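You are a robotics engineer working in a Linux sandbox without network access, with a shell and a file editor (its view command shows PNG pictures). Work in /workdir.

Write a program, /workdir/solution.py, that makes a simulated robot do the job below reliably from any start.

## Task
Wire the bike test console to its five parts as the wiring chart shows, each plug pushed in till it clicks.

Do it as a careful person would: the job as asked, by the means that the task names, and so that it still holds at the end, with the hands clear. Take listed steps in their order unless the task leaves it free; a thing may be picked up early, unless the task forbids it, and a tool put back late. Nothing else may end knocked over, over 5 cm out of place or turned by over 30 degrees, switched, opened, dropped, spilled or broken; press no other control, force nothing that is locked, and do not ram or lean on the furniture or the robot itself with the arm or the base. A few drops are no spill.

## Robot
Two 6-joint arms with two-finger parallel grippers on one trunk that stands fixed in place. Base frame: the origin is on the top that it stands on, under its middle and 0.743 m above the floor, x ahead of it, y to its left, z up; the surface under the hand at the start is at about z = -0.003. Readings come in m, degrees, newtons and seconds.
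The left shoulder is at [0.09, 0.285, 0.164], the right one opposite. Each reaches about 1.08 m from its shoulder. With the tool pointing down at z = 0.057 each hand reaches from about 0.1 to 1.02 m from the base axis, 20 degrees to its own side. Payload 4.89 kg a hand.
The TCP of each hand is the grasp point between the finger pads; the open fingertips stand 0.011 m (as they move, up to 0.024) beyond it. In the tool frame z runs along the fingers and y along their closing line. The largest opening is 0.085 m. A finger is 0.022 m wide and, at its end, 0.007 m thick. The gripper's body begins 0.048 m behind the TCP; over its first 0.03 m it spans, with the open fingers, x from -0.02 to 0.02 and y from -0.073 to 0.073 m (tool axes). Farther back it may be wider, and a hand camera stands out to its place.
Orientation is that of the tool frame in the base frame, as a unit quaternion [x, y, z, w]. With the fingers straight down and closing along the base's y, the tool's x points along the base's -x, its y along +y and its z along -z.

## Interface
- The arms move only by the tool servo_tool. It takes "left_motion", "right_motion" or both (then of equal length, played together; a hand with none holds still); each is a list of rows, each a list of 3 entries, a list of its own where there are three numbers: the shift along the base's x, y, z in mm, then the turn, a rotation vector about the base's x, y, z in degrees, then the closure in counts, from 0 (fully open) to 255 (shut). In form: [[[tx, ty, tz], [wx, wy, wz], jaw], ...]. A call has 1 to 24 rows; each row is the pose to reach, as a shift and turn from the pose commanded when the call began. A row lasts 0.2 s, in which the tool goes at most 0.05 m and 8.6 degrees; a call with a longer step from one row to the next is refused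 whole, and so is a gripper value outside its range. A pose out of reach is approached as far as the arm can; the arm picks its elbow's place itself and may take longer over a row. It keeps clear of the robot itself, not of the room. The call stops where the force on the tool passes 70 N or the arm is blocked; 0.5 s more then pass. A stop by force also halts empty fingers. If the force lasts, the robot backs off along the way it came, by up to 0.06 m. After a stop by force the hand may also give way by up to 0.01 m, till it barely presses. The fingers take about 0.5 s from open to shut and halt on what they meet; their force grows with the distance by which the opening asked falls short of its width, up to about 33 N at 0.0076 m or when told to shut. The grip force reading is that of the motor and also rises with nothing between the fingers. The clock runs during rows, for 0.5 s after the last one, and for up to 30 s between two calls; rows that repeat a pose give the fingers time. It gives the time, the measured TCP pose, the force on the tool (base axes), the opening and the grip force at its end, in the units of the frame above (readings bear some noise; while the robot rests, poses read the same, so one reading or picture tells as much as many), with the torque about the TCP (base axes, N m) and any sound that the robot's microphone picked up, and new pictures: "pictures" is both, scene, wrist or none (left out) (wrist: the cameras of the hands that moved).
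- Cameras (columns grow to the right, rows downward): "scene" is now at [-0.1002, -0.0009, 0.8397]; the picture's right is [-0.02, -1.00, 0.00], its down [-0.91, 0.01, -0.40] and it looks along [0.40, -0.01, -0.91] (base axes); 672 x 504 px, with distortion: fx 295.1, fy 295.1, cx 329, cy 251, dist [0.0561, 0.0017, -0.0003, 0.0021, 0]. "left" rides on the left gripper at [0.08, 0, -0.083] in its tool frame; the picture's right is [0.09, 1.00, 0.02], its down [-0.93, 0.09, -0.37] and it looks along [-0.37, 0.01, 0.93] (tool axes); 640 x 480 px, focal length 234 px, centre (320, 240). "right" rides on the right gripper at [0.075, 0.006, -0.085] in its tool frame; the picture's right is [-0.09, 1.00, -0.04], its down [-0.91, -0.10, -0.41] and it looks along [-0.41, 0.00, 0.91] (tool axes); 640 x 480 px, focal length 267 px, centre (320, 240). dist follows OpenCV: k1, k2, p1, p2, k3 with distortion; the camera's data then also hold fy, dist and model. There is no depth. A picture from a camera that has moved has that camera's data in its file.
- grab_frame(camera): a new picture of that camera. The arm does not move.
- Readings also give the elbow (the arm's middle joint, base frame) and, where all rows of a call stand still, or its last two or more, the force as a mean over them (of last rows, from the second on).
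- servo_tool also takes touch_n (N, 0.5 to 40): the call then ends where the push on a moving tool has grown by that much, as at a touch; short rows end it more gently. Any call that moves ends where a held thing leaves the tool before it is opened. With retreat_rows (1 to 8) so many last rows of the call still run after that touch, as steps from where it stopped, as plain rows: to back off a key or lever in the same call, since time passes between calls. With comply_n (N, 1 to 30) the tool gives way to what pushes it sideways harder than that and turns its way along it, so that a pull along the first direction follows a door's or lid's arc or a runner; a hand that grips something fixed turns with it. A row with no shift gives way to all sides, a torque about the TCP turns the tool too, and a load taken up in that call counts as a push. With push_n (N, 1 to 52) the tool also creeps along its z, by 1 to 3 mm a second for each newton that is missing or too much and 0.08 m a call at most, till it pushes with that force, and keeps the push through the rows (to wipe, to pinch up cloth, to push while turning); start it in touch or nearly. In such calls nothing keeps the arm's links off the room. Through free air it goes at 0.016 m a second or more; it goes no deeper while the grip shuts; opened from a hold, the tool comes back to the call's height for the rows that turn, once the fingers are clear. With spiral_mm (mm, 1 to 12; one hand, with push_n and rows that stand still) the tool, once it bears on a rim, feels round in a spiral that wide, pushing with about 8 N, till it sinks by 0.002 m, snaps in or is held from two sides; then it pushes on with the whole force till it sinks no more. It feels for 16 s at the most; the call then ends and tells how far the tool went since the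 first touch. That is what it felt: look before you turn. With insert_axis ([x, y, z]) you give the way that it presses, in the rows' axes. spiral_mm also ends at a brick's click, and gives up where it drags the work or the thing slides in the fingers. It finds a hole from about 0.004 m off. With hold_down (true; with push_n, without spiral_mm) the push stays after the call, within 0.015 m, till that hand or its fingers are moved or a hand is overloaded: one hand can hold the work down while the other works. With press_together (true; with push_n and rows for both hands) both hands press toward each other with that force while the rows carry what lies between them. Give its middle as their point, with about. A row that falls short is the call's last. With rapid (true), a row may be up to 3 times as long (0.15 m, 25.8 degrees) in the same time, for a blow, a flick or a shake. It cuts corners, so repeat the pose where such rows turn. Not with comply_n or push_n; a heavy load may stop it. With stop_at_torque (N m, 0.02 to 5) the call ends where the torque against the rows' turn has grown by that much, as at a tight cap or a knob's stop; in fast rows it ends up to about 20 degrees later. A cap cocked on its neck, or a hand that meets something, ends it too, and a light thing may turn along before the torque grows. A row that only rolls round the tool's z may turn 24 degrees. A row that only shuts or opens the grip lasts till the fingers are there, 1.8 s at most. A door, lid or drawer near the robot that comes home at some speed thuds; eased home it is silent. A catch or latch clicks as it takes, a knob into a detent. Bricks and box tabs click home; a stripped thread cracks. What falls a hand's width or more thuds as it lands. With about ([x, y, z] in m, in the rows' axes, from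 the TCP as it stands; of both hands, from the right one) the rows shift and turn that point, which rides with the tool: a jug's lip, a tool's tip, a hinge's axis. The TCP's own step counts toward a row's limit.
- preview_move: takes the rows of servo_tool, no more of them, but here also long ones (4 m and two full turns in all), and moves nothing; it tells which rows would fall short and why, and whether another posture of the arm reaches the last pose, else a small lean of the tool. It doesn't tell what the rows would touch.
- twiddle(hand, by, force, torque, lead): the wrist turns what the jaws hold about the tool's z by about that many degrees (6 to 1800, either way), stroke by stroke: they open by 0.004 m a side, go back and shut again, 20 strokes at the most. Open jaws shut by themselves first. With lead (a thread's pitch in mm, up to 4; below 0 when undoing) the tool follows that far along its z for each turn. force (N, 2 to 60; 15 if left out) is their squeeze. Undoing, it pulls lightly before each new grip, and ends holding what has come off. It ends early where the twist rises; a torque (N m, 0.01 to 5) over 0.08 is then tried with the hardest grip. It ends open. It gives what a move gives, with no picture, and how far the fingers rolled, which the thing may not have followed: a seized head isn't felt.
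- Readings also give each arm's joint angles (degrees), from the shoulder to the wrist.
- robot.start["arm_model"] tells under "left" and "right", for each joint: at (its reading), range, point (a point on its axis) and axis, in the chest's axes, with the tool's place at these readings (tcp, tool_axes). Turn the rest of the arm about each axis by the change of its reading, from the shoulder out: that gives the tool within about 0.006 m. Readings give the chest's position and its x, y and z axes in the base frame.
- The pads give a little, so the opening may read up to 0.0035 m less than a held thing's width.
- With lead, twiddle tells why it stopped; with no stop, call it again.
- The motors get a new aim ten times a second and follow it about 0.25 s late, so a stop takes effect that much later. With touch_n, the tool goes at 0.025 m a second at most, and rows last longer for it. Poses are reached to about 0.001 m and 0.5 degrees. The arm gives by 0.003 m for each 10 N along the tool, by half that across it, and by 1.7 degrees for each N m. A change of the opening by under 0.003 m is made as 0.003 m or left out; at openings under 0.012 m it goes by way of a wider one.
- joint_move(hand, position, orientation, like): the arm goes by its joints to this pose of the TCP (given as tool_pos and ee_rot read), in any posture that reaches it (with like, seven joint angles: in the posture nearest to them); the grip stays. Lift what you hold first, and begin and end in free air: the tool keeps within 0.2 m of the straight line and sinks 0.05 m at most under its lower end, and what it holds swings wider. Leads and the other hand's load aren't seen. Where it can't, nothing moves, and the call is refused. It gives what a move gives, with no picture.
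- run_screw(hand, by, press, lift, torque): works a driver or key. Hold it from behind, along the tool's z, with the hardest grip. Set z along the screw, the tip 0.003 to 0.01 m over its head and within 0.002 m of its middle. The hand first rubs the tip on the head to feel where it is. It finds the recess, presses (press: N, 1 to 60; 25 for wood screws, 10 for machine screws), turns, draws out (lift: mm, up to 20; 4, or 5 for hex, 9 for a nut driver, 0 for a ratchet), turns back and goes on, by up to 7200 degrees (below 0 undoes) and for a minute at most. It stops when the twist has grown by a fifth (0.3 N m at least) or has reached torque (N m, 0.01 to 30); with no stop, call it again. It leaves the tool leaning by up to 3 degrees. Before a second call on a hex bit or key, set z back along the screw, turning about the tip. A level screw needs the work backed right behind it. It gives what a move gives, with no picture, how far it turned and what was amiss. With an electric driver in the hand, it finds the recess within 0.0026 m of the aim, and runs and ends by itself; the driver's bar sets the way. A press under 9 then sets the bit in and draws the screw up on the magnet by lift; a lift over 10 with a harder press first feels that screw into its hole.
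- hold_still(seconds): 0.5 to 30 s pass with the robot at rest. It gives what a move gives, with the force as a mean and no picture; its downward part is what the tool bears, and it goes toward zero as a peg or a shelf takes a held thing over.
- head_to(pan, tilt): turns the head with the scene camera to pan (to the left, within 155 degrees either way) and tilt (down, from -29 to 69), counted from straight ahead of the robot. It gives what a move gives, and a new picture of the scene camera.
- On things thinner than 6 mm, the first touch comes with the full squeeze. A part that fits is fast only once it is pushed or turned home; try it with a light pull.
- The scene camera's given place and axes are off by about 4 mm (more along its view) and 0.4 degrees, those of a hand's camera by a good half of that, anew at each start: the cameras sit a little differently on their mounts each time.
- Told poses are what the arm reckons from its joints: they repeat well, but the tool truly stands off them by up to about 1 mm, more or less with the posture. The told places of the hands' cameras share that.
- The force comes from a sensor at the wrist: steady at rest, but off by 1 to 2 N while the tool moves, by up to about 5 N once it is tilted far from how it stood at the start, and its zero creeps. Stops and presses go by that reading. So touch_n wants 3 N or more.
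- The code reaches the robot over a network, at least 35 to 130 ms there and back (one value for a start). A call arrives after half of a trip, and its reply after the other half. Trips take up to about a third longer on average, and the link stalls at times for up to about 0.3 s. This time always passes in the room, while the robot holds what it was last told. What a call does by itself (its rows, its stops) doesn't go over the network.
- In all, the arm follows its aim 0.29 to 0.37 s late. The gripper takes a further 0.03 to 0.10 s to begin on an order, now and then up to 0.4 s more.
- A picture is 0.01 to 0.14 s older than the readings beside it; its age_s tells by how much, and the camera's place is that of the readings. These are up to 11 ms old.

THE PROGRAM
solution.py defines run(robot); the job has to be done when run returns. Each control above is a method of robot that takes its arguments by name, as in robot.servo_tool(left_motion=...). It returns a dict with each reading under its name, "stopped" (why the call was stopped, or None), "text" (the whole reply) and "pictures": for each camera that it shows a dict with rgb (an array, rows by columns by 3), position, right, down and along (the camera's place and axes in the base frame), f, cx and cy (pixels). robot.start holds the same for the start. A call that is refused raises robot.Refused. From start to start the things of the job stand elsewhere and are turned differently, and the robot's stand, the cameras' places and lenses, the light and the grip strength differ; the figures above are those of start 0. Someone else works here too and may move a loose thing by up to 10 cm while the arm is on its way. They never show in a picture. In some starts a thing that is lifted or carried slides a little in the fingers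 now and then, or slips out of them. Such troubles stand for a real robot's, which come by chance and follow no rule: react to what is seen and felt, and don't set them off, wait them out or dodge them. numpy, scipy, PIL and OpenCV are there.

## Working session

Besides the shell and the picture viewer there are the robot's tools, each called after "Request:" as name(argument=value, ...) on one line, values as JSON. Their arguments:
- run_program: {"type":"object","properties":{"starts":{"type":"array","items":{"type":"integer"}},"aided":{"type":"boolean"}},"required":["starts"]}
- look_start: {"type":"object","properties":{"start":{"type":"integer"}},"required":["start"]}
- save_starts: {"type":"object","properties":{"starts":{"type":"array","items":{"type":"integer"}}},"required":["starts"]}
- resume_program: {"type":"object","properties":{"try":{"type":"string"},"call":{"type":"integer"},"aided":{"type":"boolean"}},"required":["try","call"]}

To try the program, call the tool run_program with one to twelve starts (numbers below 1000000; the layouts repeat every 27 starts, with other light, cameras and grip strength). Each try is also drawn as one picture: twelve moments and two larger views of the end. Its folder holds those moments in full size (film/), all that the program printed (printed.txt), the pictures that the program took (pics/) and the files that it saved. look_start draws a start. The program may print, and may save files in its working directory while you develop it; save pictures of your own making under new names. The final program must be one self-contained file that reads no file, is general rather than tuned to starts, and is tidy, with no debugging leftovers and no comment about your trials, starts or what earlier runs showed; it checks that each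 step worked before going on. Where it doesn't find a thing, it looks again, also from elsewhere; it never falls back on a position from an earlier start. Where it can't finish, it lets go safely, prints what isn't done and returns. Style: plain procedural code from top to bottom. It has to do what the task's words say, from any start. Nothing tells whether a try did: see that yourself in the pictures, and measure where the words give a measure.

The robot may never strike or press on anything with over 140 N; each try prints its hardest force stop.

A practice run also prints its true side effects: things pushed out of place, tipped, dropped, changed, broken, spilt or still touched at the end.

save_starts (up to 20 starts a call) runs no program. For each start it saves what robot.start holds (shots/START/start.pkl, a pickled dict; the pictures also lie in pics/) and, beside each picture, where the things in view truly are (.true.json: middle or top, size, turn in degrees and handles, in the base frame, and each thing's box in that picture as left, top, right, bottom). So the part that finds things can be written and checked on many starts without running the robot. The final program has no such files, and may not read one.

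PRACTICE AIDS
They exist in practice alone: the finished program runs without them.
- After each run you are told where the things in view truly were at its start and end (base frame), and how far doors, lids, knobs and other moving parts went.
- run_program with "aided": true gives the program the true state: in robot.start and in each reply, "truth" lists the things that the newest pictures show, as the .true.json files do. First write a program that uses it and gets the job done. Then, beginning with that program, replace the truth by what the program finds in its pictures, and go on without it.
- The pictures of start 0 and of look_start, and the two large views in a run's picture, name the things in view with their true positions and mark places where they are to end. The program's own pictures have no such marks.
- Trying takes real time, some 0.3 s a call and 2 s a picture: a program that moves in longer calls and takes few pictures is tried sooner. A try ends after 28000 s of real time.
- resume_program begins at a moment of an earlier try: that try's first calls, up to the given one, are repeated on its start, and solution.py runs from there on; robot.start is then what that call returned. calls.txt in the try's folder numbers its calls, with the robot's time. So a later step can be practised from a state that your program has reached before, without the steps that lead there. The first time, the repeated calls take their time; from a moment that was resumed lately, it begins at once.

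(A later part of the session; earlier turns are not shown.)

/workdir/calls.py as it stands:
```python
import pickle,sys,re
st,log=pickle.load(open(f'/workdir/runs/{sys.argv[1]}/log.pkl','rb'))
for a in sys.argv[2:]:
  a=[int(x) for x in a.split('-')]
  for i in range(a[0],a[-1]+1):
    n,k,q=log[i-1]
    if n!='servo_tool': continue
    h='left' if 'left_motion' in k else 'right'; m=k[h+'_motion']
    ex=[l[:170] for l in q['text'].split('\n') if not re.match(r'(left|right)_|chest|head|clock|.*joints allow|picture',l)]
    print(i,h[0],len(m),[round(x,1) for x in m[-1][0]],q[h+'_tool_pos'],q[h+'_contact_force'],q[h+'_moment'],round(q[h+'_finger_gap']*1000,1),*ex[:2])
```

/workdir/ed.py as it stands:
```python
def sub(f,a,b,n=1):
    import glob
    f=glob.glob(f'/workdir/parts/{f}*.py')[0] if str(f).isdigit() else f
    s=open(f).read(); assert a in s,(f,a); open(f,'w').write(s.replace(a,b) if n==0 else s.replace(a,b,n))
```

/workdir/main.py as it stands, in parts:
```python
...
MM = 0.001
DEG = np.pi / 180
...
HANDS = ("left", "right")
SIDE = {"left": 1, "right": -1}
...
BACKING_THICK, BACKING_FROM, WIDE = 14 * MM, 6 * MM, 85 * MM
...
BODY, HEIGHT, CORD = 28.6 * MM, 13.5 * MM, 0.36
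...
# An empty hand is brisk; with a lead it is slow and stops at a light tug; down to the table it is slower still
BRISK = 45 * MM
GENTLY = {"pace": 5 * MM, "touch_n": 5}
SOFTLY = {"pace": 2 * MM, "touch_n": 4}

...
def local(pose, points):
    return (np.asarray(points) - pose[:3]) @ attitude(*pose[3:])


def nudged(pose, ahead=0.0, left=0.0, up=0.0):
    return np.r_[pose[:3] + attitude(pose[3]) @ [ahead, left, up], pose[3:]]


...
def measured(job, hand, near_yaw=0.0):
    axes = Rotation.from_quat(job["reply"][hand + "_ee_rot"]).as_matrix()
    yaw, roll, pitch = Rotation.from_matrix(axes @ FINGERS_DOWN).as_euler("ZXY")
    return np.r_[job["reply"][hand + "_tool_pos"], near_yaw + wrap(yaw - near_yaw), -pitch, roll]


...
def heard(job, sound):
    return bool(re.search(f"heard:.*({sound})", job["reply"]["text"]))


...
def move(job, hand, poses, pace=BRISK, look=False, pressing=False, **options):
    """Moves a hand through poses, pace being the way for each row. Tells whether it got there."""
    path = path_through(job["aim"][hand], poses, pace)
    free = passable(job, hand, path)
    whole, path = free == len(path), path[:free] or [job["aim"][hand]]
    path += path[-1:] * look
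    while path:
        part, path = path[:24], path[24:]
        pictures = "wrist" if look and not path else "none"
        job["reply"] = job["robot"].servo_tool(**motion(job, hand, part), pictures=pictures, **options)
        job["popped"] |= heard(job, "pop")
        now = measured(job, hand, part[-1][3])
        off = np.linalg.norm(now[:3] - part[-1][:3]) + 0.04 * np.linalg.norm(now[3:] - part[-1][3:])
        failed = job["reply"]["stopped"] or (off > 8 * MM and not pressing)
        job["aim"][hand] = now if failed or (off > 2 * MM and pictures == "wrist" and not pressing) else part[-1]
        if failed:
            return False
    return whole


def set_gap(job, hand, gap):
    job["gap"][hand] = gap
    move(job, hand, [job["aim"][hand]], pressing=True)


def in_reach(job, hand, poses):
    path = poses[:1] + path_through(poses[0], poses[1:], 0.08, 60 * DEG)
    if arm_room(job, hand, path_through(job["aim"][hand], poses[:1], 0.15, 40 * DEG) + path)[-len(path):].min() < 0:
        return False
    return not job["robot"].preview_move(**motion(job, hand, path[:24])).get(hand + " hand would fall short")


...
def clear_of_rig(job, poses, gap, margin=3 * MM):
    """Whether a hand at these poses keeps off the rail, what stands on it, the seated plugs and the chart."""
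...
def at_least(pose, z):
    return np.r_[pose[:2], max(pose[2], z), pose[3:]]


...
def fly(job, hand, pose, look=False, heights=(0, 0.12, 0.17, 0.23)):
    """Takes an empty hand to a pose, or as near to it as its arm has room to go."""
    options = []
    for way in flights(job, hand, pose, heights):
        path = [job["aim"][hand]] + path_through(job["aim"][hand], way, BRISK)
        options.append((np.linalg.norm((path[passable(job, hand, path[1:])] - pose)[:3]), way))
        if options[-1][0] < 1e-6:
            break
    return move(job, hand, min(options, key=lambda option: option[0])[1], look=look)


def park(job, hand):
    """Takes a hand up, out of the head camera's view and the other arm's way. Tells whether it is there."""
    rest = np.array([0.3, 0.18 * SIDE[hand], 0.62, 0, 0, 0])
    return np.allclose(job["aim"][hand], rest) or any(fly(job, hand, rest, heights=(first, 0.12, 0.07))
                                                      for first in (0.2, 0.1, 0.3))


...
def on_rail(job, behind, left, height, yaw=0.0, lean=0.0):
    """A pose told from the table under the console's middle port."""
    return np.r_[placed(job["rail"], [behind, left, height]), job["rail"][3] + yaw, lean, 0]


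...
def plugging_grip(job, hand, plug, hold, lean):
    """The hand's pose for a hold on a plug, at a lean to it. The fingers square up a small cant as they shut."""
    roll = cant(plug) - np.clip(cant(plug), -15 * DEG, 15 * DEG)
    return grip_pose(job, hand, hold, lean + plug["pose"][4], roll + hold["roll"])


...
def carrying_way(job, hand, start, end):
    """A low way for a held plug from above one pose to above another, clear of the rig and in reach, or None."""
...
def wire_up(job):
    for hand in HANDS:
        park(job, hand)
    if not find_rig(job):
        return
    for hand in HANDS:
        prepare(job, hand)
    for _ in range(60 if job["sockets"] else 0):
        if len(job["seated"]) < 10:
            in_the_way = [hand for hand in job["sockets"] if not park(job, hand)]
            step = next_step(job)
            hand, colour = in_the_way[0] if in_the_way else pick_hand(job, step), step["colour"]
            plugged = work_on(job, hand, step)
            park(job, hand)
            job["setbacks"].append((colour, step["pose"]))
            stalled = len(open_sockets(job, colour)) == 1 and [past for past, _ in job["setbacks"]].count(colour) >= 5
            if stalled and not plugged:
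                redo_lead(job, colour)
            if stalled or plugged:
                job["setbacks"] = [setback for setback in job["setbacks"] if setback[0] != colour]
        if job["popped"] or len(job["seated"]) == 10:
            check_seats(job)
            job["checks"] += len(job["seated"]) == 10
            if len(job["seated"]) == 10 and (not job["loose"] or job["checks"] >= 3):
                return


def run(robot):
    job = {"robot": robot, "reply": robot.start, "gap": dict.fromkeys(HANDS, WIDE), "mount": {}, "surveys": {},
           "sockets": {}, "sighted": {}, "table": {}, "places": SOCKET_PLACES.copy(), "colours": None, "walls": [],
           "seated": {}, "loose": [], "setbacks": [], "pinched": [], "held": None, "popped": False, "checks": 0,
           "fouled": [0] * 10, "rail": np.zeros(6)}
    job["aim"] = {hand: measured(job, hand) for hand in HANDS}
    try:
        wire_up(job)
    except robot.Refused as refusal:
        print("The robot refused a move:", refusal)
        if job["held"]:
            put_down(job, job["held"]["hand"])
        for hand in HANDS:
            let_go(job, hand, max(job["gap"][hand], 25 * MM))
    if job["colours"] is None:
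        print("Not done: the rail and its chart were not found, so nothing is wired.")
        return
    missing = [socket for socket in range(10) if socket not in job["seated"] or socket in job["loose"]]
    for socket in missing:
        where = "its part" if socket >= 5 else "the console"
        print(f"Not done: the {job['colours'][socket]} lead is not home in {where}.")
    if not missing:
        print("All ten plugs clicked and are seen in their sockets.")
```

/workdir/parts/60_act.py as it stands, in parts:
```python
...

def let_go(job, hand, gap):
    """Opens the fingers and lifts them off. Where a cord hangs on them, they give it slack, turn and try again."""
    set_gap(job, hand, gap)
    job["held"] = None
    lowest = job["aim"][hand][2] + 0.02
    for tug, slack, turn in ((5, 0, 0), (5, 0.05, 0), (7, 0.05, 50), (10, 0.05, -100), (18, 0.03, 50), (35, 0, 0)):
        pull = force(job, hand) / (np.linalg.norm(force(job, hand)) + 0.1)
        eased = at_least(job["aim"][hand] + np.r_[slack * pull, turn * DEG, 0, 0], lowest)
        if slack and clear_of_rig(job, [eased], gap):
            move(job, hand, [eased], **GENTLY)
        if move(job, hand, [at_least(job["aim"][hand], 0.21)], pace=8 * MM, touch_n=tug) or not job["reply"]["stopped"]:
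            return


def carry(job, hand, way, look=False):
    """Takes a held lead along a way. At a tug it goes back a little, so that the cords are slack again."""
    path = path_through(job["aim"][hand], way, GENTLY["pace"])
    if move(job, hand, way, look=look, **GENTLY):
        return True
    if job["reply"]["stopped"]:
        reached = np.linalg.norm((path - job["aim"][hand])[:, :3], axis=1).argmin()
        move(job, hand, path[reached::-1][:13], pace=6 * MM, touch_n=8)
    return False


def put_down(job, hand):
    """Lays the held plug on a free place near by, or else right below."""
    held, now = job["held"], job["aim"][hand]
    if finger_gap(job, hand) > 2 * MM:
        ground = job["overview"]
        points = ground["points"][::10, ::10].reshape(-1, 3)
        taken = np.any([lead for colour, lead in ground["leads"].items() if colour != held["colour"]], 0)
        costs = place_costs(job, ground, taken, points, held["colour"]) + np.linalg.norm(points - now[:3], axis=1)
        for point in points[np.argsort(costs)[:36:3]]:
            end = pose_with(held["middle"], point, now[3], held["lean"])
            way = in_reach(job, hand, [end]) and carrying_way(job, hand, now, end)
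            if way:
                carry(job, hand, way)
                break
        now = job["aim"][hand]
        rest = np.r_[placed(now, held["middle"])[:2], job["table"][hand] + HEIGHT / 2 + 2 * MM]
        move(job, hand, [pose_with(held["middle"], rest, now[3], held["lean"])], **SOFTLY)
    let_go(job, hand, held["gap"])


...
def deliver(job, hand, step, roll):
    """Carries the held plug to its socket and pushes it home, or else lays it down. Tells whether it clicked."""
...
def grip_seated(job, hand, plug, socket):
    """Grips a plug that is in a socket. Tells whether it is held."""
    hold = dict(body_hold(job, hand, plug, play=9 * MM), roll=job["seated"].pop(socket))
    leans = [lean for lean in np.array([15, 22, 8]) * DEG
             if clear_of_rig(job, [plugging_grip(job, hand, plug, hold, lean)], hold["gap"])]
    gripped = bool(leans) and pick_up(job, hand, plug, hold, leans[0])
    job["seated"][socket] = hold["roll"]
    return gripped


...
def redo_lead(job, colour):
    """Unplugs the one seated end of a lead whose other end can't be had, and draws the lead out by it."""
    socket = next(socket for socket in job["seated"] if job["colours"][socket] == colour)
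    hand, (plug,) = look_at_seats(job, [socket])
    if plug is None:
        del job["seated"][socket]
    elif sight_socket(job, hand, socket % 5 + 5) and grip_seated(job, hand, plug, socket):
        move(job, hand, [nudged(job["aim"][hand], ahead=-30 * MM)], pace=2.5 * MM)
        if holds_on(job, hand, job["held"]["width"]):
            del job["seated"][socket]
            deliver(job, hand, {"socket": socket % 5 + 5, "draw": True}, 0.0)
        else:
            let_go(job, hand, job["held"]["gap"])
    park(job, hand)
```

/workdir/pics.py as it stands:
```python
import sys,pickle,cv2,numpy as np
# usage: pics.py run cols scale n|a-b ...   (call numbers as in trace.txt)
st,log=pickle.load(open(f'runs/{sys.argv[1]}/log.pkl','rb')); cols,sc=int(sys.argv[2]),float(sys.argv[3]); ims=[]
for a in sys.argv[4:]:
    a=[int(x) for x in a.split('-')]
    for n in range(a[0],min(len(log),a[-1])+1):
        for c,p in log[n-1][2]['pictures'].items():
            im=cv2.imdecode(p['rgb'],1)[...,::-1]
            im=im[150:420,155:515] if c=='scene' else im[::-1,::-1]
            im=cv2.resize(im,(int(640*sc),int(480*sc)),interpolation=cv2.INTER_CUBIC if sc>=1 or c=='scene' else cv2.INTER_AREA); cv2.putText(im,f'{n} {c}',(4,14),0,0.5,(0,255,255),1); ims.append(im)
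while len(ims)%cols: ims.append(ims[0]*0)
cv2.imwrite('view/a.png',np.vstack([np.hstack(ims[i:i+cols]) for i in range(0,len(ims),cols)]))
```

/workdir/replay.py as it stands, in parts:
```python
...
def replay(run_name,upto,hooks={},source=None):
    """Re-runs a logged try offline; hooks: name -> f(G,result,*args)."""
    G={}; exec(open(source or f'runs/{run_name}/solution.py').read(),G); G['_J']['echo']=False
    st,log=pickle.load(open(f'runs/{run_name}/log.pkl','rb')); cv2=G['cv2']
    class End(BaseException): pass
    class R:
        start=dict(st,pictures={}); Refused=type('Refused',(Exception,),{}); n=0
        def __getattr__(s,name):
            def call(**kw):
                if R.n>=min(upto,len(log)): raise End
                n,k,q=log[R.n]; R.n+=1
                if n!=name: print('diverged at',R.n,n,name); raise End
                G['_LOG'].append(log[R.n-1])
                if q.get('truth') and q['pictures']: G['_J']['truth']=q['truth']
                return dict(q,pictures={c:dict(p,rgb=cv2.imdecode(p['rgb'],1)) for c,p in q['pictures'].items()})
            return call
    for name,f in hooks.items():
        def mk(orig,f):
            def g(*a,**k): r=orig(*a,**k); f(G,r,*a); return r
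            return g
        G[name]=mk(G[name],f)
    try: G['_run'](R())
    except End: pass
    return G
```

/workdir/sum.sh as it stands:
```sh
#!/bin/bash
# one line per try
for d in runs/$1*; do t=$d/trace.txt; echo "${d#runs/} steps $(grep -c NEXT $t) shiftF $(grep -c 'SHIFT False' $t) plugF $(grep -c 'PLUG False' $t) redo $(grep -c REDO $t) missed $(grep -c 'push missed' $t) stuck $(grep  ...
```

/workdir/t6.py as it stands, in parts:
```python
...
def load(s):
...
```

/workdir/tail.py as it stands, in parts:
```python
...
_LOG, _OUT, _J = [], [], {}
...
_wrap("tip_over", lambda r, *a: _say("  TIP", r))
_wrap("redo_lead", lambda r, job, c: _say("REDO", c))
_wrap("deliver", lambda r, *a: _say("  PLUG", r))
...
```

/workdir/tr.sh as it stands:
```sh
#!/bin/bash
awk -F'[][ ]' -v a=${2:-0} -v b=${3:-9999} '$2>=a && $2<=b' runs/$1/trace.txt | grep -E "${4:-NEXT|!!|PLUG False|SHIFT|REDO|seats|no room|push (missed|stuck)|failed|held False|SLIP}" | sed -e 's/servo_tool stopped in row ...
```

View /workdir/view/a.png

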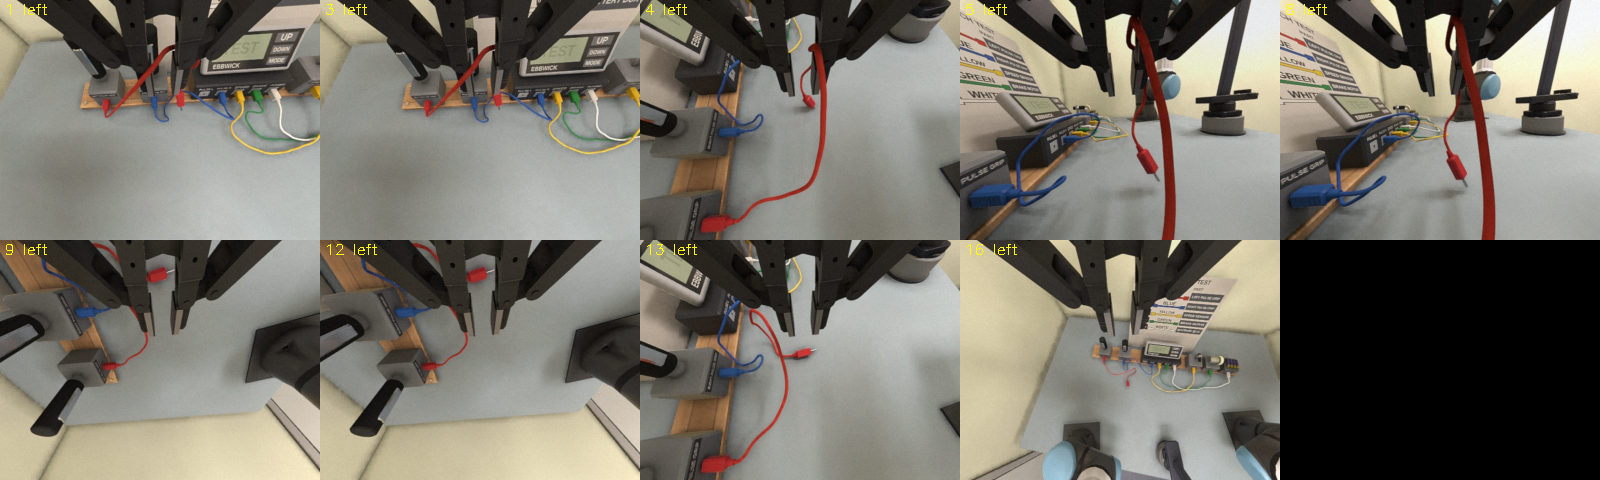

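```bash
cd /workdir && W=160 ./tr.sh 022_start103 185 192 . ; W=160 ./tr.sh 022_start103 337 374 . ; W=160 ./tr.sh 022_start103 465 600 'take|hover|!!|REDO|SHIFT'; python3 calls.py 022_start103 344-352 485-488 | cut -c1-140; python3 pics.py 022_start103 5 0.55 186-192 334-345 355-366 483-488 546-556 606-611
```

```text
[185 t339] NEXT yellow [-120, -334, -78] -> 7 right  3.8
[186 t344]   look [('y', -120, -337, -78, 0.99)]
[192 t349]     hover None [0.99, 0.95] 
[192 t349]     pick_up failed (array([ 1.0, -0.3,  0.0, -0.2, -0.8,  0.4]), np.float64(0.4960563953521462))
[337 t570] NEXT white [-88, -82, 34] -> 4 right  5.0
[338 t575]   look [('b', -63, -99, 4, 0.98), ('g', -128, -66, 78, 0.99), ('b', -90, -67, 29, 0.79), ('w', -91, -86, 41, 0.74)]
[339 t578]   no room [ 5.9 -0.0 -0.0]
[344 t582]     hover [5.6 0.0 0.0] [0.78, 0.59, 0.46] 
[346 t585]   !!  12 (right hand):  changed 
[348 t590]     take True lean 0 step 7 w/gap/tips [ 3.5 14.0  0.5] read 3.1
[349 t590]   !!  11 (right hand):  changed 
[353 t606]   SHIFT False  to [-126, -128, 63]
[358 t609] NEXT white [-94, -82, 49] -> 4 right  3.5
[359 t613]   look [('b', -67, -96, 10, 0.98), ('g', -129, -60, 75, 0.99), ('w', -96, -86, 45, 0.84), ('b', -91, -64, 25, 0.8)]
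[360 t616]   no room [ 5.1 -0.0 -0.0]
[365 t620]     hover [ 5.9  0.0 -0.0] [0.91, 0.53, 0.76] 
[367 t623]   !!  12 (right hand):  changed 
[369 t628]     take True lean 0 step 4 w/gap/tips [ 3.5 14.0  0.5] read 3.6
[370 t628]   !!  12 (right hand):  changed 
[374 t644]   SHIFT False  to [-123, -116, 59]
[472 t802]     hover [ 5.9 -0.0 -0.0] [0.87, 0.59, 0.3] 
[474 t805]   !!  11 (left hand):  changed 
[476 t810]     take True lean 0 step 7 w/gap/tips [ 3.5 14.0  0.5] read 3.1
[477 t810]   !!  10 (left hand):  changed 
[481 t825]   SHIFT False  to [-131, -130, 71]
[484 t836]     hover [42.5 -0.0  0.0] [0.95, 0.9] 
[486 t840]     take False lean 15 step 0 w/gap/tips [13.3 22.4 28.0] read 22.1
[489 t851] REDO white
[515 t886]     hover [ 4.5  0.0 -0.0] [0.3, 0.43, 0.0] 
[517 t889]   !!  10 (right hand):  changed 
[519 t894]     take True lean 0 step 29 w/gap/tips [ 3.5 14.0  0.5] read 0.0
[522 t904]   SHIFT False  to [-181, -220, 40]
[536 t918]     hover [ 6.7 -0.0  0.0] [0.81, 0.55, 0.12] 
[538 t920]   !!  12 (left hand):  changed 
[540 t926]     take True lean 0 step 9 w/gap/tips [ 3.5 14.0  0.5] read 3.1
[544 t943]   SHIFT True  to [-236, -14, -28]
[556 t957]     hover [ 7.7  0.0 -0.0] [0.75, 0.68, 0.34] 
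[558 t960]   !!  9 (right hand):  changed 
[560 t964]     take True lean 0 step 4 w/gap/tips [ 3.5 14.0  0.5] read 0.0
[563 t974]   SHIFT False  to [-128, -112, 56]
[566 t984]     hover [42.8 -4.9  0.0] [0.9, 0.92] 
[571 t993]     take True lean 10 step 0 w/gap/tips [13.3 22.4 28.0] read 13.7
[573 t993]   !! servo_tool None ['heard: pop']
[600 t1026] REDO white
344 r 12 [-48.2, -101.5, -30.5] [0.2984, -0.0954, 0.0781] [-0.7, 0.4, -0.1] [-0.07, -0.11, 0.0] 29.3
345 r 7 [0.0, 0.0, -35.0] [0.2985, -0.0954, 0.0435] [-0.5, 0.2, 0.9] [-0.05, -0.08, 0.02] 14.4
346 r 12 [0.0, 0.0, -23.0] [0.2991, -0.0954, 0.0229] [-0.4, 0.9, 1.0] [-0.11, -0.06, 0.01] 14.4 stopped in row 12 (right hand): the force on
347 r 1 [0.1, -0.4, 0.8] [0.2991, -0.0954, 0.0239] [-1.1, 0.0, 0.6] [0.0, -0.16, 0.01] 14.4
348 r 1 [0.0, 0.0, 0.0] [0.2992, -0.0954, 0.0239] [-1.6, -0.1, 0.3] [0.01, -0.25, 0.0] 3.1
349 r 12 [-5.6, -37.9, 20.0] [0.2961, -0.119, 0.044] [0.6, 1.8, 0.0] [0.1, -0.19, 0.03] 3.6 stopped in row 11 (right hand): the force on the
350 r 9 [3.1, 23.2, -15.3] [0.2984, -0.0957, 0.0284] [-1.2, 0.2, -0.3] [-0.07, -0.18, 0.01] 3.1
351 r 2 [0.0, 0.0, -2.9] [0.2986, -0.096, 0.0259] [-0.7, -0.9, 0.4] [0.08, -0.09, 0.0] 3.1
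352 r 1 [0.0, 0.0, 0.0] [0.2986, -0.096, 0.0259] [-0.8, -0.4, 0.5] [0.06, -0.12, 0.02] 18.5
485 r 8 [0.1, -0.1, -35.0] [0.3505, -0.3584, 0.0724] [-1.8, 0.8, 0.2] [-0.12, -0.27, -0.02] 22.1
486 r 11 [0.0, 0.0, -20.0] [0.3504, -0.3585, 0.0669] [-0.8, 0.1, 0.5] [-0.02, -0.1, -0.01] 22.1 right hand out of reach, approached as far a
487 r 1 [0.0, 0.0, 0.0] [0.3504, -0.3585, 0.0669] [-0.7, 0.1, 0.6] [-0.02, -0.09, -0.01] 22.1
488 r 18 [0.0, 0.0, 143.1] [0.3505, -0.3577, 0.2096] [-0.8, 0.5, -0.8] [-0.07, -0.15, -0.02] 22.1
```

View /workdir/view/a.png

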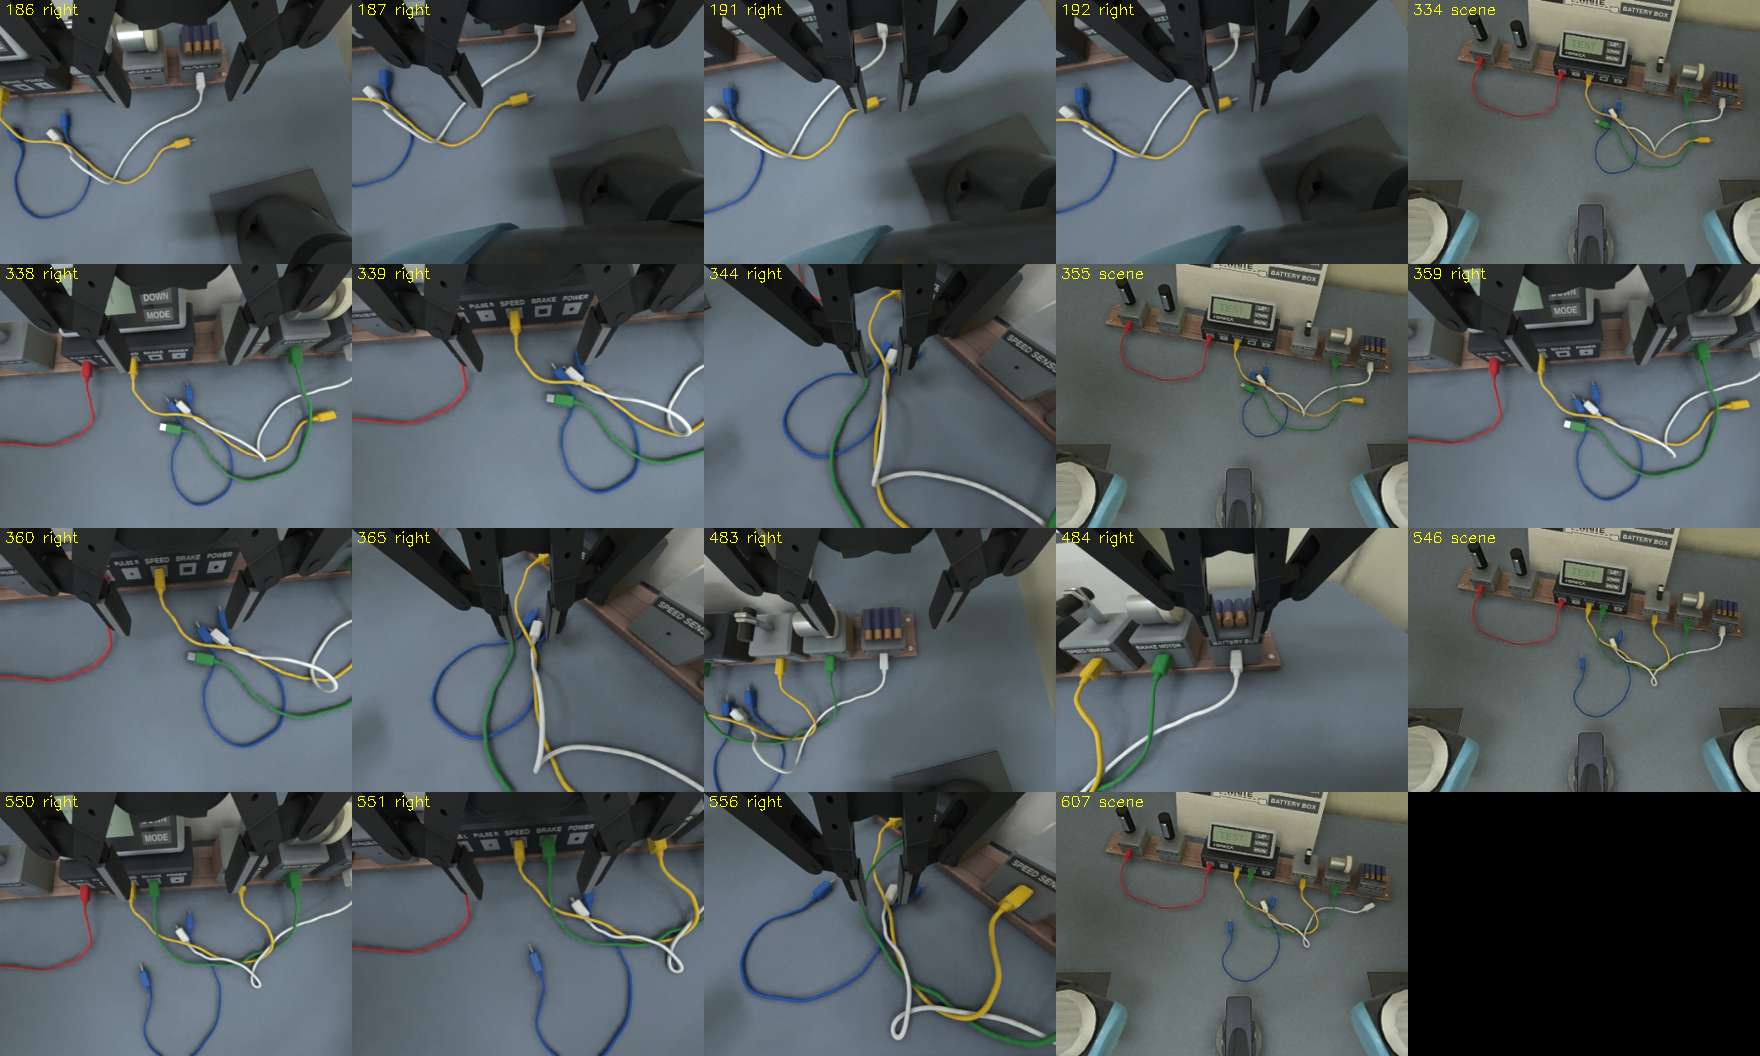

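```bash
cd /workdir && cp -r parts src/parts_v4 && cat > e48.py <<'EOF'
from ed import sub
import re
s=open('parts/60_act.py').read()
old=s[s.index('def let_go'):s.index('def carry')]
sub(60,old,'''def shed_cord(job, hand, over, yaw):
    """Tips a hand both ways low over the table, working its fingers, so that a cord that hangs on it slides off."""
    left = np.clip(local(job["rail"], over[:3])[1], -0.25, 0.25)
    move(job, hand, [at_least(over, job["aim"][hand][2])], **FIRMLY)
    job["care"][hand], gap = FIRMLY, job["gap"][hand]
    fly(job, hand, on_rail(job, -0.12, left, 0.12, yaw))
    for lean in np.array([60, -60, 0]) * DEG:
        tipped = np.r_[job["aim"][hand][:4], lean, 0]
        if clear_of_rig(job, [tipped], WIDE) and move(job, hand, [tipped], **FIRMLY):
            set_gap(job, hand, WIDE)
            set_gap(job, hand, gap)


def let_go(job, hand, gap):
    """Opens the fingers and parks the hand, feeling all the way for the tug of a cord that may hang on it."""
    set_gap(job, hand, gap)
    job["held"], start = None, job["aim"][hand]
    for attempt, tug in enumerate((5, 5, 7, 10, 18, 35)):
        if attempt:
            shed_cord(job, hand, start, (-1) ** attempt * SIDE[hand] * 90 * DEG)
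        job["care"][hand] = dict(FIRMLY, touch_n=tug)
        move(job, hand, [at_least(job["aim"][hand], 0.21)], **job["care"][hand])
        if not job["reply"]["stopped"] and (park(job, hand) or not job["reply"]["stopped"]):
            return
    job["care"][hand] = GENTLY


''')
sub(60,'''    leans = [lean for lean in np.array([15, 22, 8]) * DEG
             if clear_of_rig(job, [plugging_grip(job, hand, plug, hold, lean)], hold["gap"])]
''','''    grips = {lean: plugging_grip(job, hand, plug, hold, lean) for lean in np.array([15, 8, 22, 3]) * DEG}
    leans = [lean for lean, grip in grips.items()
             if clear_of_rig(job, [grip], hold["gap"]) and in_reach(job, hand, [grip, nudged(grip, ahead=-32 * MM)])]
''')
sub(60,'''    """Unplugs the one seated end of a lead whose other end can't be had, and draws the lead out by it."""''',
'''    """Unplugs the one seated end of a lead whose other end can't be had, lifts the lead out by it and lays it anew."""''')
sub(60,'''            deliver(job, hand, {"socket": socket % 5 + 5, "draw": True}, 0.0)
''','''            aloft = np.array([0.26, 0.14 * SIDE[hand], CORD + 0.11, job["rail"][3], job["held"]["lean"], 0])
            way = carrying_way(job, hand, job["aim"][hand], aloft)
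            lifted = way and carry(job, hand, way)
            deliver(job, hand, {"socket": socket % 5 + 5, "draw": not lifted}, 0.0)
''')
sub(10,'''BRISK = 45 * MM
''','''BRISK = 45 * MM
FIRMLY = {"pace": 8 * MM, "touch_n": 8}
''')
sub(10,'''        job["popped"] |= heard(job, "pop")
''','''        job["popped"] |= heard(job, "pop")
        if job["reply"]["stopped"]:
            job["care"][hand] = GENTLY
''')
sub(10,'''    """Takes an empty hand to a pose, or as near to it as its arm has room to go."""''',
'''    """Takes an empty hand to a pose, or as near to it as its arm has room to go.

    A hand that has met something goes with care till it is parked again."""''')
sub(10,'''[1], look=look)


def park''','''[1], look=look, **job["care"][hand])


def park''')
sub(10,'''    return np.allclose(job["aim"][hand], rest) or any(fly(job, hand, rest, heights=(first, 0.12, 0.07))
                                                      for first in (0.2, 0.1, 0.3))
''','''    for first in (0.2, 0.1, 0.3):
        if np.allclose(job["aim"][hand], rest) or fly(job, hand, rest, heights=(first, 0.12, 0.07)):
            job["care"][hand] = {}
            return True
        if job["reply"]["stopped"]:
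            break
    return False
''')
sub(70,'''"fouled": [0] * 10, "rail"''','''"fouled": [0] * 10, "care": {hand: {} for hand in HANDS}, "rail"''')
sub(60,"path[reached::-1][:13], pace=6 * MM, touch_n=8)","path[reached::-1][:13], **FIRMLY)")
EOF
python3 e48.py && sed -i 's/^_wrap("redo_lead"/_wrap("shed_cord", lambda r, *a: _say("  SHED"))\n_wrap("nose_clear", lambda r, *a: r or _say("  FOULED"))\n_wrap("redo_lead"/' tail.py && sed -i 's/NEXT|!!|/NEXT|SHED|FOULED|!!|/' tr.sh && sed -i 's/ limit \$/ shed $(grep -c SHED $t) foul $(grep -c FOULED $t) limit $/' sum.sh && ./build.sh && cat > snap.py <<'EOF'
# usage: snap.py RUN CALL 'python body using job'  -> solution.py that resumes with the job state of that moment
import sys,pickle,base64,zlib,numpy as np
from replay import replay
run,n=sys.argv[1],int(sys.argv[2]); import os
f=f'view/job_{run}_{n}.pkl'
if not os.path.exists(f):
    G=replay(run,n); job={k:v for k,v in G['_J']['job'].items() if k not in('robot','reply','overview','surveys')}
    pickle.dump(job,open(f,'wb'))
job=pickle.load(open(f,'rb'))
src=open('main.py').read()
loop=src[src.index('    for _ in range(60 if'):src.index('def run(robot)')]
np.set_printoptions(precision=8,threshold=9999)
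open('solution.py','w').write(src+f'''
def go_on(job):
{loop}
def wire_up(job):
    from numpy import array
    _J["job"]=job; aim=job["aim"]; job.update({job!r}); job["surveys"]={{h:[] for h in HANDS}}
    job["aim"]={{h:measured(job,h,job["aim"][h][3]) for h in HANDS}}
    for h in HANDS: job["sighted"][h]=set(range(10))
    {sys.argv[3]}
'''+open('tail.py').read())
print(job['seated'],job['gap'],job['held'] and job['held']['colour'])
EOF
time python3 snap.py 022_start101 634 'let_go(job,"left",0.018); go_on(job)'
```

```text
1521 main.py
{2: np.float64(0.0), 8: np.float64(0.0), 9: np.float64(-0.4363323129985824), 4: np.float64(0.0), 7: np.float64(0.0), 3: np.float64(0.0), 6: np.float64(0.0), 1: np.float64(0.0), 5: 0.0} {'left': 0.018000000000000002, 'right': 0.085} None
real	0m39.143s
user	0m38.929s
sys	0m0.712s
```

Request:
resume_program(try="022_start101", call=634)

```text
start 101: the program ran to its end; ended at 1315 s after 60 calls; force stops 0; side effects: none; picture: runs/024_start101/film.png
truly, at the start (base frame, m): red lead middle [0.255, 0.268, -0.001]; red plug middle [0.357, 0.295, 0.002], turned -81.0 degrees; red plug middle [0.37, 0.265, 0.003], turned -92.0 degrees; blue lead middle [0.265, 0.022, -0.002]; blue plug middle [0.382, -0.003, 0.002], turned -125.0 degrees; blue plug middle [0.352, -0.074, 0.002], turned -137.0 degrees; yellow lead middle [0.214, -0.258, -0.002]; yellow plug middle [0.362, -0.244, 0.002], turned -93.0 degrees; yellow plug middle [0.28, -0.282, 0.002], turned -62.0 degrees; green lead middle [0.294, 0.196, 0.0]; green plug middle [0.361, 0.173, 0.003], turned -130.0 degrees; green plug middle [0.411, 0.136, 0.002], turned -107.0 degrees; white lead middle [0.247, -0.122, -0.002]; white plug middle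 [0.317, -0.136, 0.002], turned -125.0 degrees; white plug middle [0.376, -0.195, 0.002], turned -119.0 degrees; wiring chart middle [0.644, -0.084, 0.186], turned -103.0 degrees
truly, at the end (base frame, m): red lead middle [0.436, 0.167, 0.038]; red plug middle [0.511, 0.285, 0.037], turned -103.0 degrees; red plug middle [0.456, 0.045, 0.037], turned 152.0 degrees; blue lead middle [0.449, 0.084, 0.051]; blue plug middle [0.447, 0.004, 0.037], turned 77.0 degrees; blue plug middle [0.484, 0.168, 0.037], turned -103.0 degrees; yellow lead middle [0.323, -0.084, 0.02]; yellow plug middle [0.438, -0.037, 0.037], turned -103.0 degrees; yellow plug middle [0.396, -0.222, 0.037], turned -103.0 degrees; green lead middle [0.327, -0.143, 0.015]; green plug middle [0.428, -0.078, 0.037], turned -103.0 degrees; green plug middle [0.375, -0.309, 0.037], turned -105.0 degrees; white lead middle [0.307, -0.228, 0.011]; white plug middle [0.416, -0.119, 0.037], turned -100.0 degrees; white plug middle [0.353, -0.402, 0.037], turned -104.0 degrees
All ten plugs clicked and are seen in their sockets.
```

```bash
cd /workdir && ./tr.sh 024_start101 0 99 . ; python3 pics.py 024_start101 4 0.6 1-60; python3 snap.py 022_start101 683 'let_go(job,"left",0.018); go_on(job)'
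```

```text
[3 t1171]   !!  4 (left hand):  changed 
[14 t1196]   SHED
[23 t1221] NEXT red [-108, 150, -92] -> 0 left  0.0
[24 t1226]   look [('r', -111, 149, -84, 0.99)]
[29 t1233]     hover [  9.7 -11.7  -0.0] [0.99, 0.98, 0.97] 
[35 t1244]     take True lean -4 step 0 w/gap/tips [13.5 24.5  1.0] read 13.6
[39 t1254]     held True [ 0.8 -0.5  1.7] -> [ 1.8 -0.9  3.6] 0.71   hole [-0.2  0.3]
[49 t1264]     push clicked  -12.0/1 -10.5/3 -8.1/4 -6.1/8 -5.0/12 -2.7/11 -0.3/14* -0.2/22 -0.3/3 side [-0.7 -0.3] [ 3.2 -1.4]
[54 t1293]   PLUG True
[55 t1297] seats left {0: 0.2, 1: 0.3, 2: 0.4, 3: -0.1, 4: -0.0}
[57 t1304] seats left {5: 0.6, 6: 0.1}
[59 t1311] seats right {7: 0.2, 8: 0.6, 9: 0.0}
{2: np.float64(0.0), 8: np.float64(0.0), 9: np.float64(-0.4363323129985824), 4: np.float64(0.0), 7: np.float64(0.0), 3: np.float64(0.0), 6: np.float64(0.0), 1: np.float64(0.0), 5: 0.0} {'left': 0.085, 'right': 0.085} None
```

View /workdir/view/a.png

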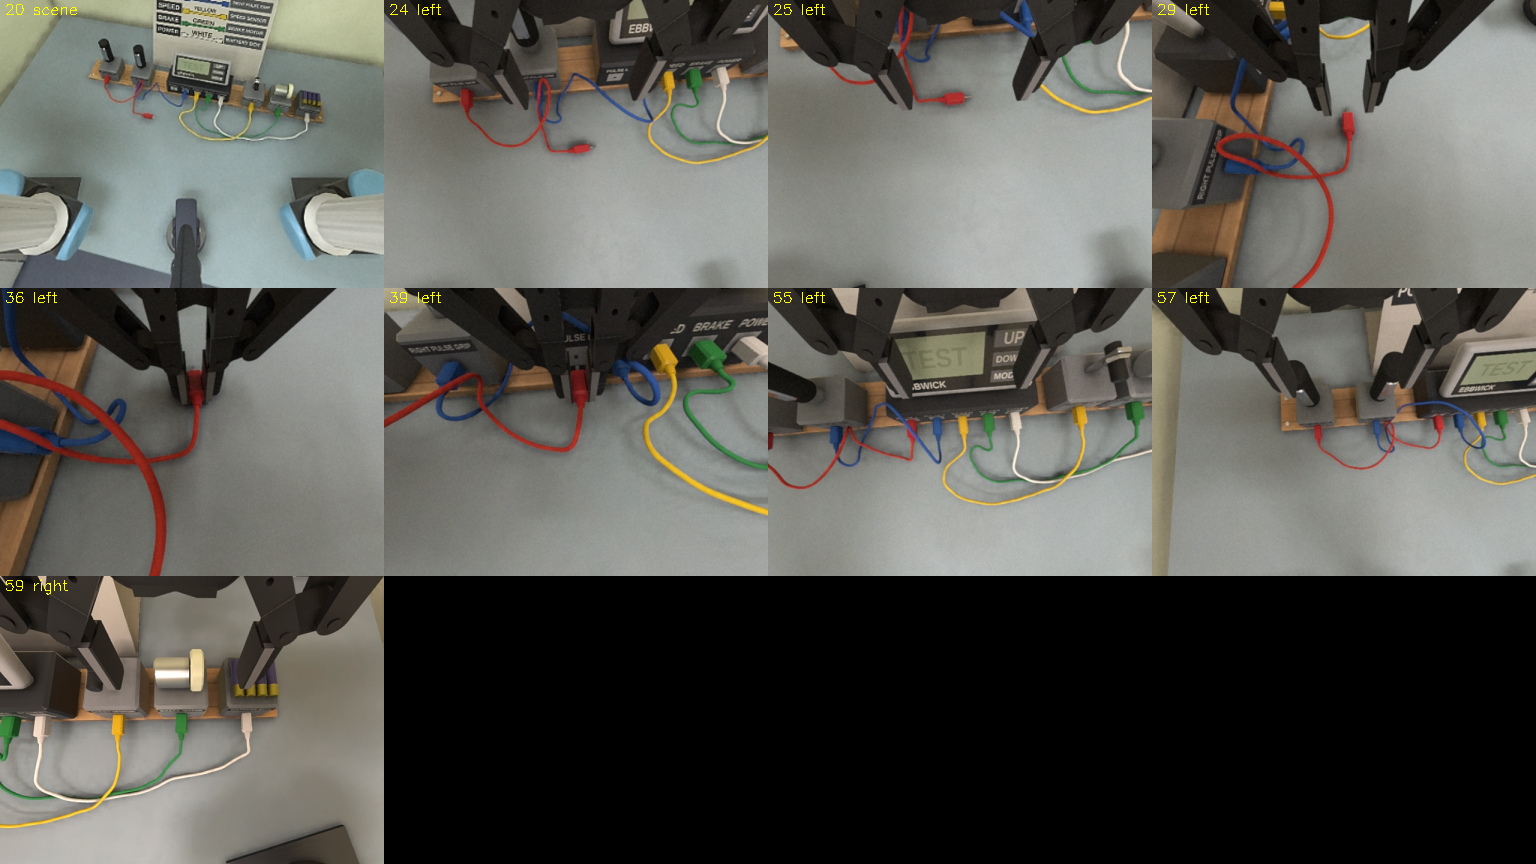

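Request:
resume_program(try="022_start101", call=683)

```text
start 101: the program ran to its end; ended at 7495 s after 2184 calls; force stops 30, the hardest at 118 N; side effects: ct red lead is still touched; picture: runs/025_start101/film.png
truly, at the start (base frame, m): red lead middle [0.255, 0.268, -0.001]; red plug middle [0.357, 0.295, 0.002], turned -81.0 degrees; red plug middle [0.37, 0.265, 0.003], turned -92.0 degrees; blue lead middle [0.265, 0.022, -0.002]; blue plug middle [0.382, -0.003, 0.002], turned -125.0 degrees; blue plug middle [0.352, -0.074, 0.002], turned -137.0 degrees; yellow lead middle [0.214, -0.258, -0.002]; yellow plug middle [0.362, -0.244, 0.002], turned -93.0 degrees; yellow plug middle [0.28, -0.282, 0.002], turned -62.0 degrees; green lead middle [0.294, 0.196, 0.0]; green plug middle [0.361, 0.173, 0.003], turned -130.0 degrees; green plug middle [0.411, 0.136, 0.002], turned -107.0 degrees; white lead middle [0.247, -0.122, -0.002]; white plug middle [0.317, -0.136, 0.002], turned -125.0 degrees; white plug middle [0.376, -0.195, 0.002], turned -119.0 degrees; wiring chart middle [0.644, -0.084, 0.186], turned -103.0 degrees
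truly, at the end (base frame, m): red lead middle [0.454, 0.164, 0.151]; red plug middle [0.51, 0.285, 0.037], turned -101.0 degrees; red plug middle [0.439, 0.101, 0.098], turned -160.0 degrees; blue lead middle [0.432, 0.098, 0.051]; blue plug middle [0.447, 0.004, 0.037], turned 77.0 degrees; blue plug middle [0.484, 0.168, 0.037], turned -103.0 degrees; yellow lead middle [0.323, -0.084, 0.02]; yellow plug middle [0.438, -0.037, 0.037], turned -103.0 degrees; yellow plug middle [0.396, -0.222, 0.037], turned -103.0 degrees; green lead middle [0.327, -0.143, 0.015]; green plug middle [0.428, -0.078, 0.037], turned -103.0 degrees; green plug middle [0.375, -0.309, 0.037], turned -105.0 degrees; white lead middle [0.307, -0.228, 0.011]; white plug middle [0.416, -0.119, 0.037], turned -100.0 degrees; white plug middle [0.353, -0.402, 0.037], turned -104.0 degrees; wiring chart middle [0.644, -0.084, 0.186], turned -103.0 degrees
Not done: the red lead is not home in the console.
```

```bash
cd /workdir && ./sum.sh 025; python3 calls.py 022_start101 683 723-728| cut -c1-170; python3 calls.py 025_start101 1-34 | cut -c1-118; python3 pics.py 025_start101 4 0.7 1-200
```

```text
025_start101 steps 0 shiftF 11 plugF 0 redo 12 missed 1 stuck 0 pickF 1 slip 0 shed 80 foul 0 limit 0 blocked 0 sounds  11 heard: pop 
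683 l 8 [86.9, 115.2, -132.2] [0.4795, 0.2866, 0.1547] [-1.1, -1.3, -0.9] [0.16, -0.1, -0.05] 84.8 stops so far: 30, the hardest at 118 N
723 r 13 [-85.4, 135.0, 454.9] [0.2998, -0.1802, 0.62] [-1.6, 0.8, 0.8] [-0.1, -0.24, 0.01] 85.1 stops so far: 40, the hardest at 120 N
724 l 10 [-121.7, -28.6, 318.4] [0.4131, 0.2058, 0.303] [7.5, 2.7, -32.7] [-1.55, -0.07, -0.44] 84.0 stops so far: 41, the hardest at 120 N stopped in row 4 (left hand): 
725 l 10 [-113.1, -25.8, 317.0] [0.4046, 0.2046, 0.3038] [8.7, 2.5, -33.4] [-1.57, -0.1, -0.5] 84.0 stops so far: 42, the hardest at 120 N stopped in row 4 (left hand): t
726 l 10 [-104.6, -24.6, 316.2] [0.3993, 0.2025, 0.3055] [9.5, 3.6, -35.0] [-1.72, -0.12, -0.56] 84.5 stops so far: 43, the hardest at 120 N stopped in row 4 (left hand):
728 l 10 [8.7, -232.8, -149.9] [0.4081, -0.0305, 0.1647] [0.0, -0.8, -0.9] [0.12, 0.07, -0.01] 85.1 heard: thud stops so far: 43, the hardest at 120 N
1 l 1 [0.0, 0.0, 0.0] [0.4793, 0.2868, 0.1545] [-1.1, -1.5, -0.7] [0.19, -0.1, -0.06] 18.9 stops so far: 30, the harde
2 l 7 [0.0, 0.0, 55.4] [0.48, 0.2864, 0.21] [-0.8, -1.3, -1.3] [0.17, -0.04, -0.05] 18.9 stops so far: 30, the hardest
3 l 24 [-71.1, -42.4, 162.6] [0.4441, 0.2654, 0.2894] [0.5, -1.3, -5.1] [0.09, 0.01, -0.05] 18.4 stops so far: 30, the
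4 l 6 [35.3, 21.4, 0.0] [0.4797, 0.2867, 0.2901] [-0.5, -1.2, -4.3] [0.05, -0.02, -0.02] 18.4 stops so far: 30, the ha
5 l 24 [-84.4, -48.9, -153.2] [0.395, 0.238, 0.1371] [0.0, -0.7, -0.1] [0.09, -0.01, 0.01] 18.4 stops so far: 30, the 
6 l 4 [-11.0, -6.4, -20.0] [0.3846, 0.2316, 0.1171] [-0.3, -0.3, -0.1] [0.04, -0.03, 0.02] 18.4 stops so far: 30, the 
7 l 8 [0.0, 0.0, 0.0] [0.3845, 0.2318, 0.1174] [-1.7, -1.9, -0.5] [0.03, -0.17, 0.15] 18.4 stops so far: 30, the harde
8 l 1 [0.0, 0.0, 0.0] [0.3844, 0.2318, 0.1173] [-1.7, -2.0, -0.7] [0.01, -0.15, 0.14] 85.1 stops so far: 30, the harde
9 l 1 [0.0, 0.0, 0.0] [0.3844, 0.2318, 0.1173] [-1.6, -1.9, -0.5] [0.02, -0.16, 0.14] 18.9 stops so far: 30, the harde
10 l 16 [0.0, 0.0, 0.0] [0.3843, 0.2311, 0.1168] [0.6, 0.2, -0.2] [-0.02, 0.07, 0.13] 18.9 stops so far: 30, the harde
11 l 1 [0.0, 0.0, 0.0] [0.3844, 0.231, 0.117] [0.5, -0.2, -0.1] [0.01, 0.06, 0.13] 84.8 stops so far: 30, the hardest 
12 l 1 [0.0, 0.0, 0.0] [0.3844, 0.231, 0.1169] [0.5, -0.2, 0.0] [-0.01, 0.06, 0.14] 18.9 stops so far: 30, the hardest
13 l 8 [0.0, 0.0, 0.0] [0.3842, 0.2316, 0.117] [-0.7, -0.5, -1.0] [0.06, -0.1, -0.01] 18.4 stops so far: 30, the harde
14 l 1 [0.0, 0.0, 0.0] [0.3843, 0.2317, 0.1168] [-0.4, -0.6, -0.9] [0.07, -0.04, -0.01] 85.1 stops so far: 30, the har
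15 l 1 [0.0, 0.0, 0.0] [0.3843, 0.2317, 0.1167] [-0.4, -0.5, -0.6] [0.05, -0.05, 0.0] 18.9 stops so far: 30, the harde
16 l 12 [0.0, 0.0, 93.8] [0.3843, 0.2314, 0.2111] [-0.5, -0.4, -1.1] [0.05, -0.07, -0.02] 18.9 stops so far: 30, the h
17 l 24 [-36.5, -22.4, 177.9] [0.3719, 0.2231, 0.2723] [0.3, 0.3, -4.0] [0.01, -0.01, 0.0] 18.9 stops so far: 30, the 
18 l 16 [107.5, 63.7, 0.0] [0.4792, 0.2872, 0.2729] [-0.3, -2.0, -1.9] [0.22, 0.01, -0.08] 18.9 stops so far: 30, the 
19 l 24 [-91.4, -53.0, -149.6] [0.3879, 0.234, 0.1234] [-0.1, -0.2, -0.5] [0.04, -0.01, 0.01] 18.4 stops so far: 30, t
20 l 2 [-4.0, -2.3, -6.5] [0.3835, 0.232, 0.1171] [-0.1, 0.1, -0.3] [-0.01, -0.01, 0.0] 18.4 stops so far: 30, the har
21 l 8 [0.0, 0.0, 0.0] [0.3835, 0.2315, 0.117] [0.7, 0.2, -0.2] [0.03, 0.07, 0.12] 18.4 stops so far: 30, the hardest 
22 l 1 [0.0, 0.0, 0.0] [0.3835, 0.2315, 0.1169] [0.9, 0.3, -0.7] [0.08, 0.08, 0.14] 85.1 stops so far: 30, the hardest
23 l 1 [0.0, 0.0, 0.0] [0.3835, 0.2315, 0.1169] [0.8, 0.1, -0.5] [0.07, 0.08, 0.14] 17.9 stops so far: 30, the hardest
24 l 16 [0.0, 0.0, 0.0] [0.3835, 0.2321, 0.117] [-1.2, -2.1, -0.8] [0.05, -0.13, 0.1] 17.9 stops so far: 30, the harde
25 l 1 [0.0, 0.0, 0.0] [0.3835, 0.232, 0.1169] [-1.1, -2.1, -1.2] [-0.01, -0.11, 0.09] 85.1 stops so far: 30, the hard
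26 l 1 [0.0, 0.0, 0.0] [0.3835, 0.232, 0.1168] [-1.3, -2.2, -1.0] [0.02, -0.11, 0.11] 19.2 stops so far: 30, the harde
27 l 8 [0.0, 0.0, 0.0] [0.384, 0.2323, 0.1171] [-0.6, -0.7, -1.1] [0.09, -0.08, 0.0] 19.2 stops so far: 30, the hardes
28 l 1 [0.0, 0.0, 0.0] [0.384, 0.2324, 0.1169] [-0.9, -0.8, -1.4] [0.11, -0.13, -0.01] 84.8 stops so far: 30, the hard
29 l 1 [0.0, 0.0, 0.0] [0.384, 0.2324, 0.1168] [-0.6, -0.8, -1.3] [0.11, -0.1, 0.0] 18.9 stops so far: 30, the hardest
30 l 12 [0.0, 0.0, 93.8] [0.3834, 0.2323, 0.2109] [0.0, -0.5, -1.2] [0.07, -0.02, -0.01] 18.4 stops so far: 30, the ha
31 l 24 [-36.5, -22.4, 177.9] [0.3754, 0.2272, 0.2497] [2.3, 0.7, -4.3] [0.07, -0.12, -0.02] 18.4 stops so far: 30, th
32 l 15 [104.0, 59.6, 0.0] [0.4799, 0.2865, 0.2505] [-0.7, -1.6, -1.0] [0.2, -0.06, -0.06] 18.4 stops so far: 30, the 
33 l 24 [-95.4, -55.3, -133.5] [0.3841, 0.2315, 0.1173] [-0.4, -0.5, -0.5] [0.07, -0.07, 0.01] 17.9 stops so far: 30, 
34 l 8 [0.0, 0.0, 0.0] [0.3841, 0.2314, 0.1177] [-1.3, -1.8, -0.9] [-0.02, -0.1, 0.12] 17.9 stops so far: 30, the hard
```

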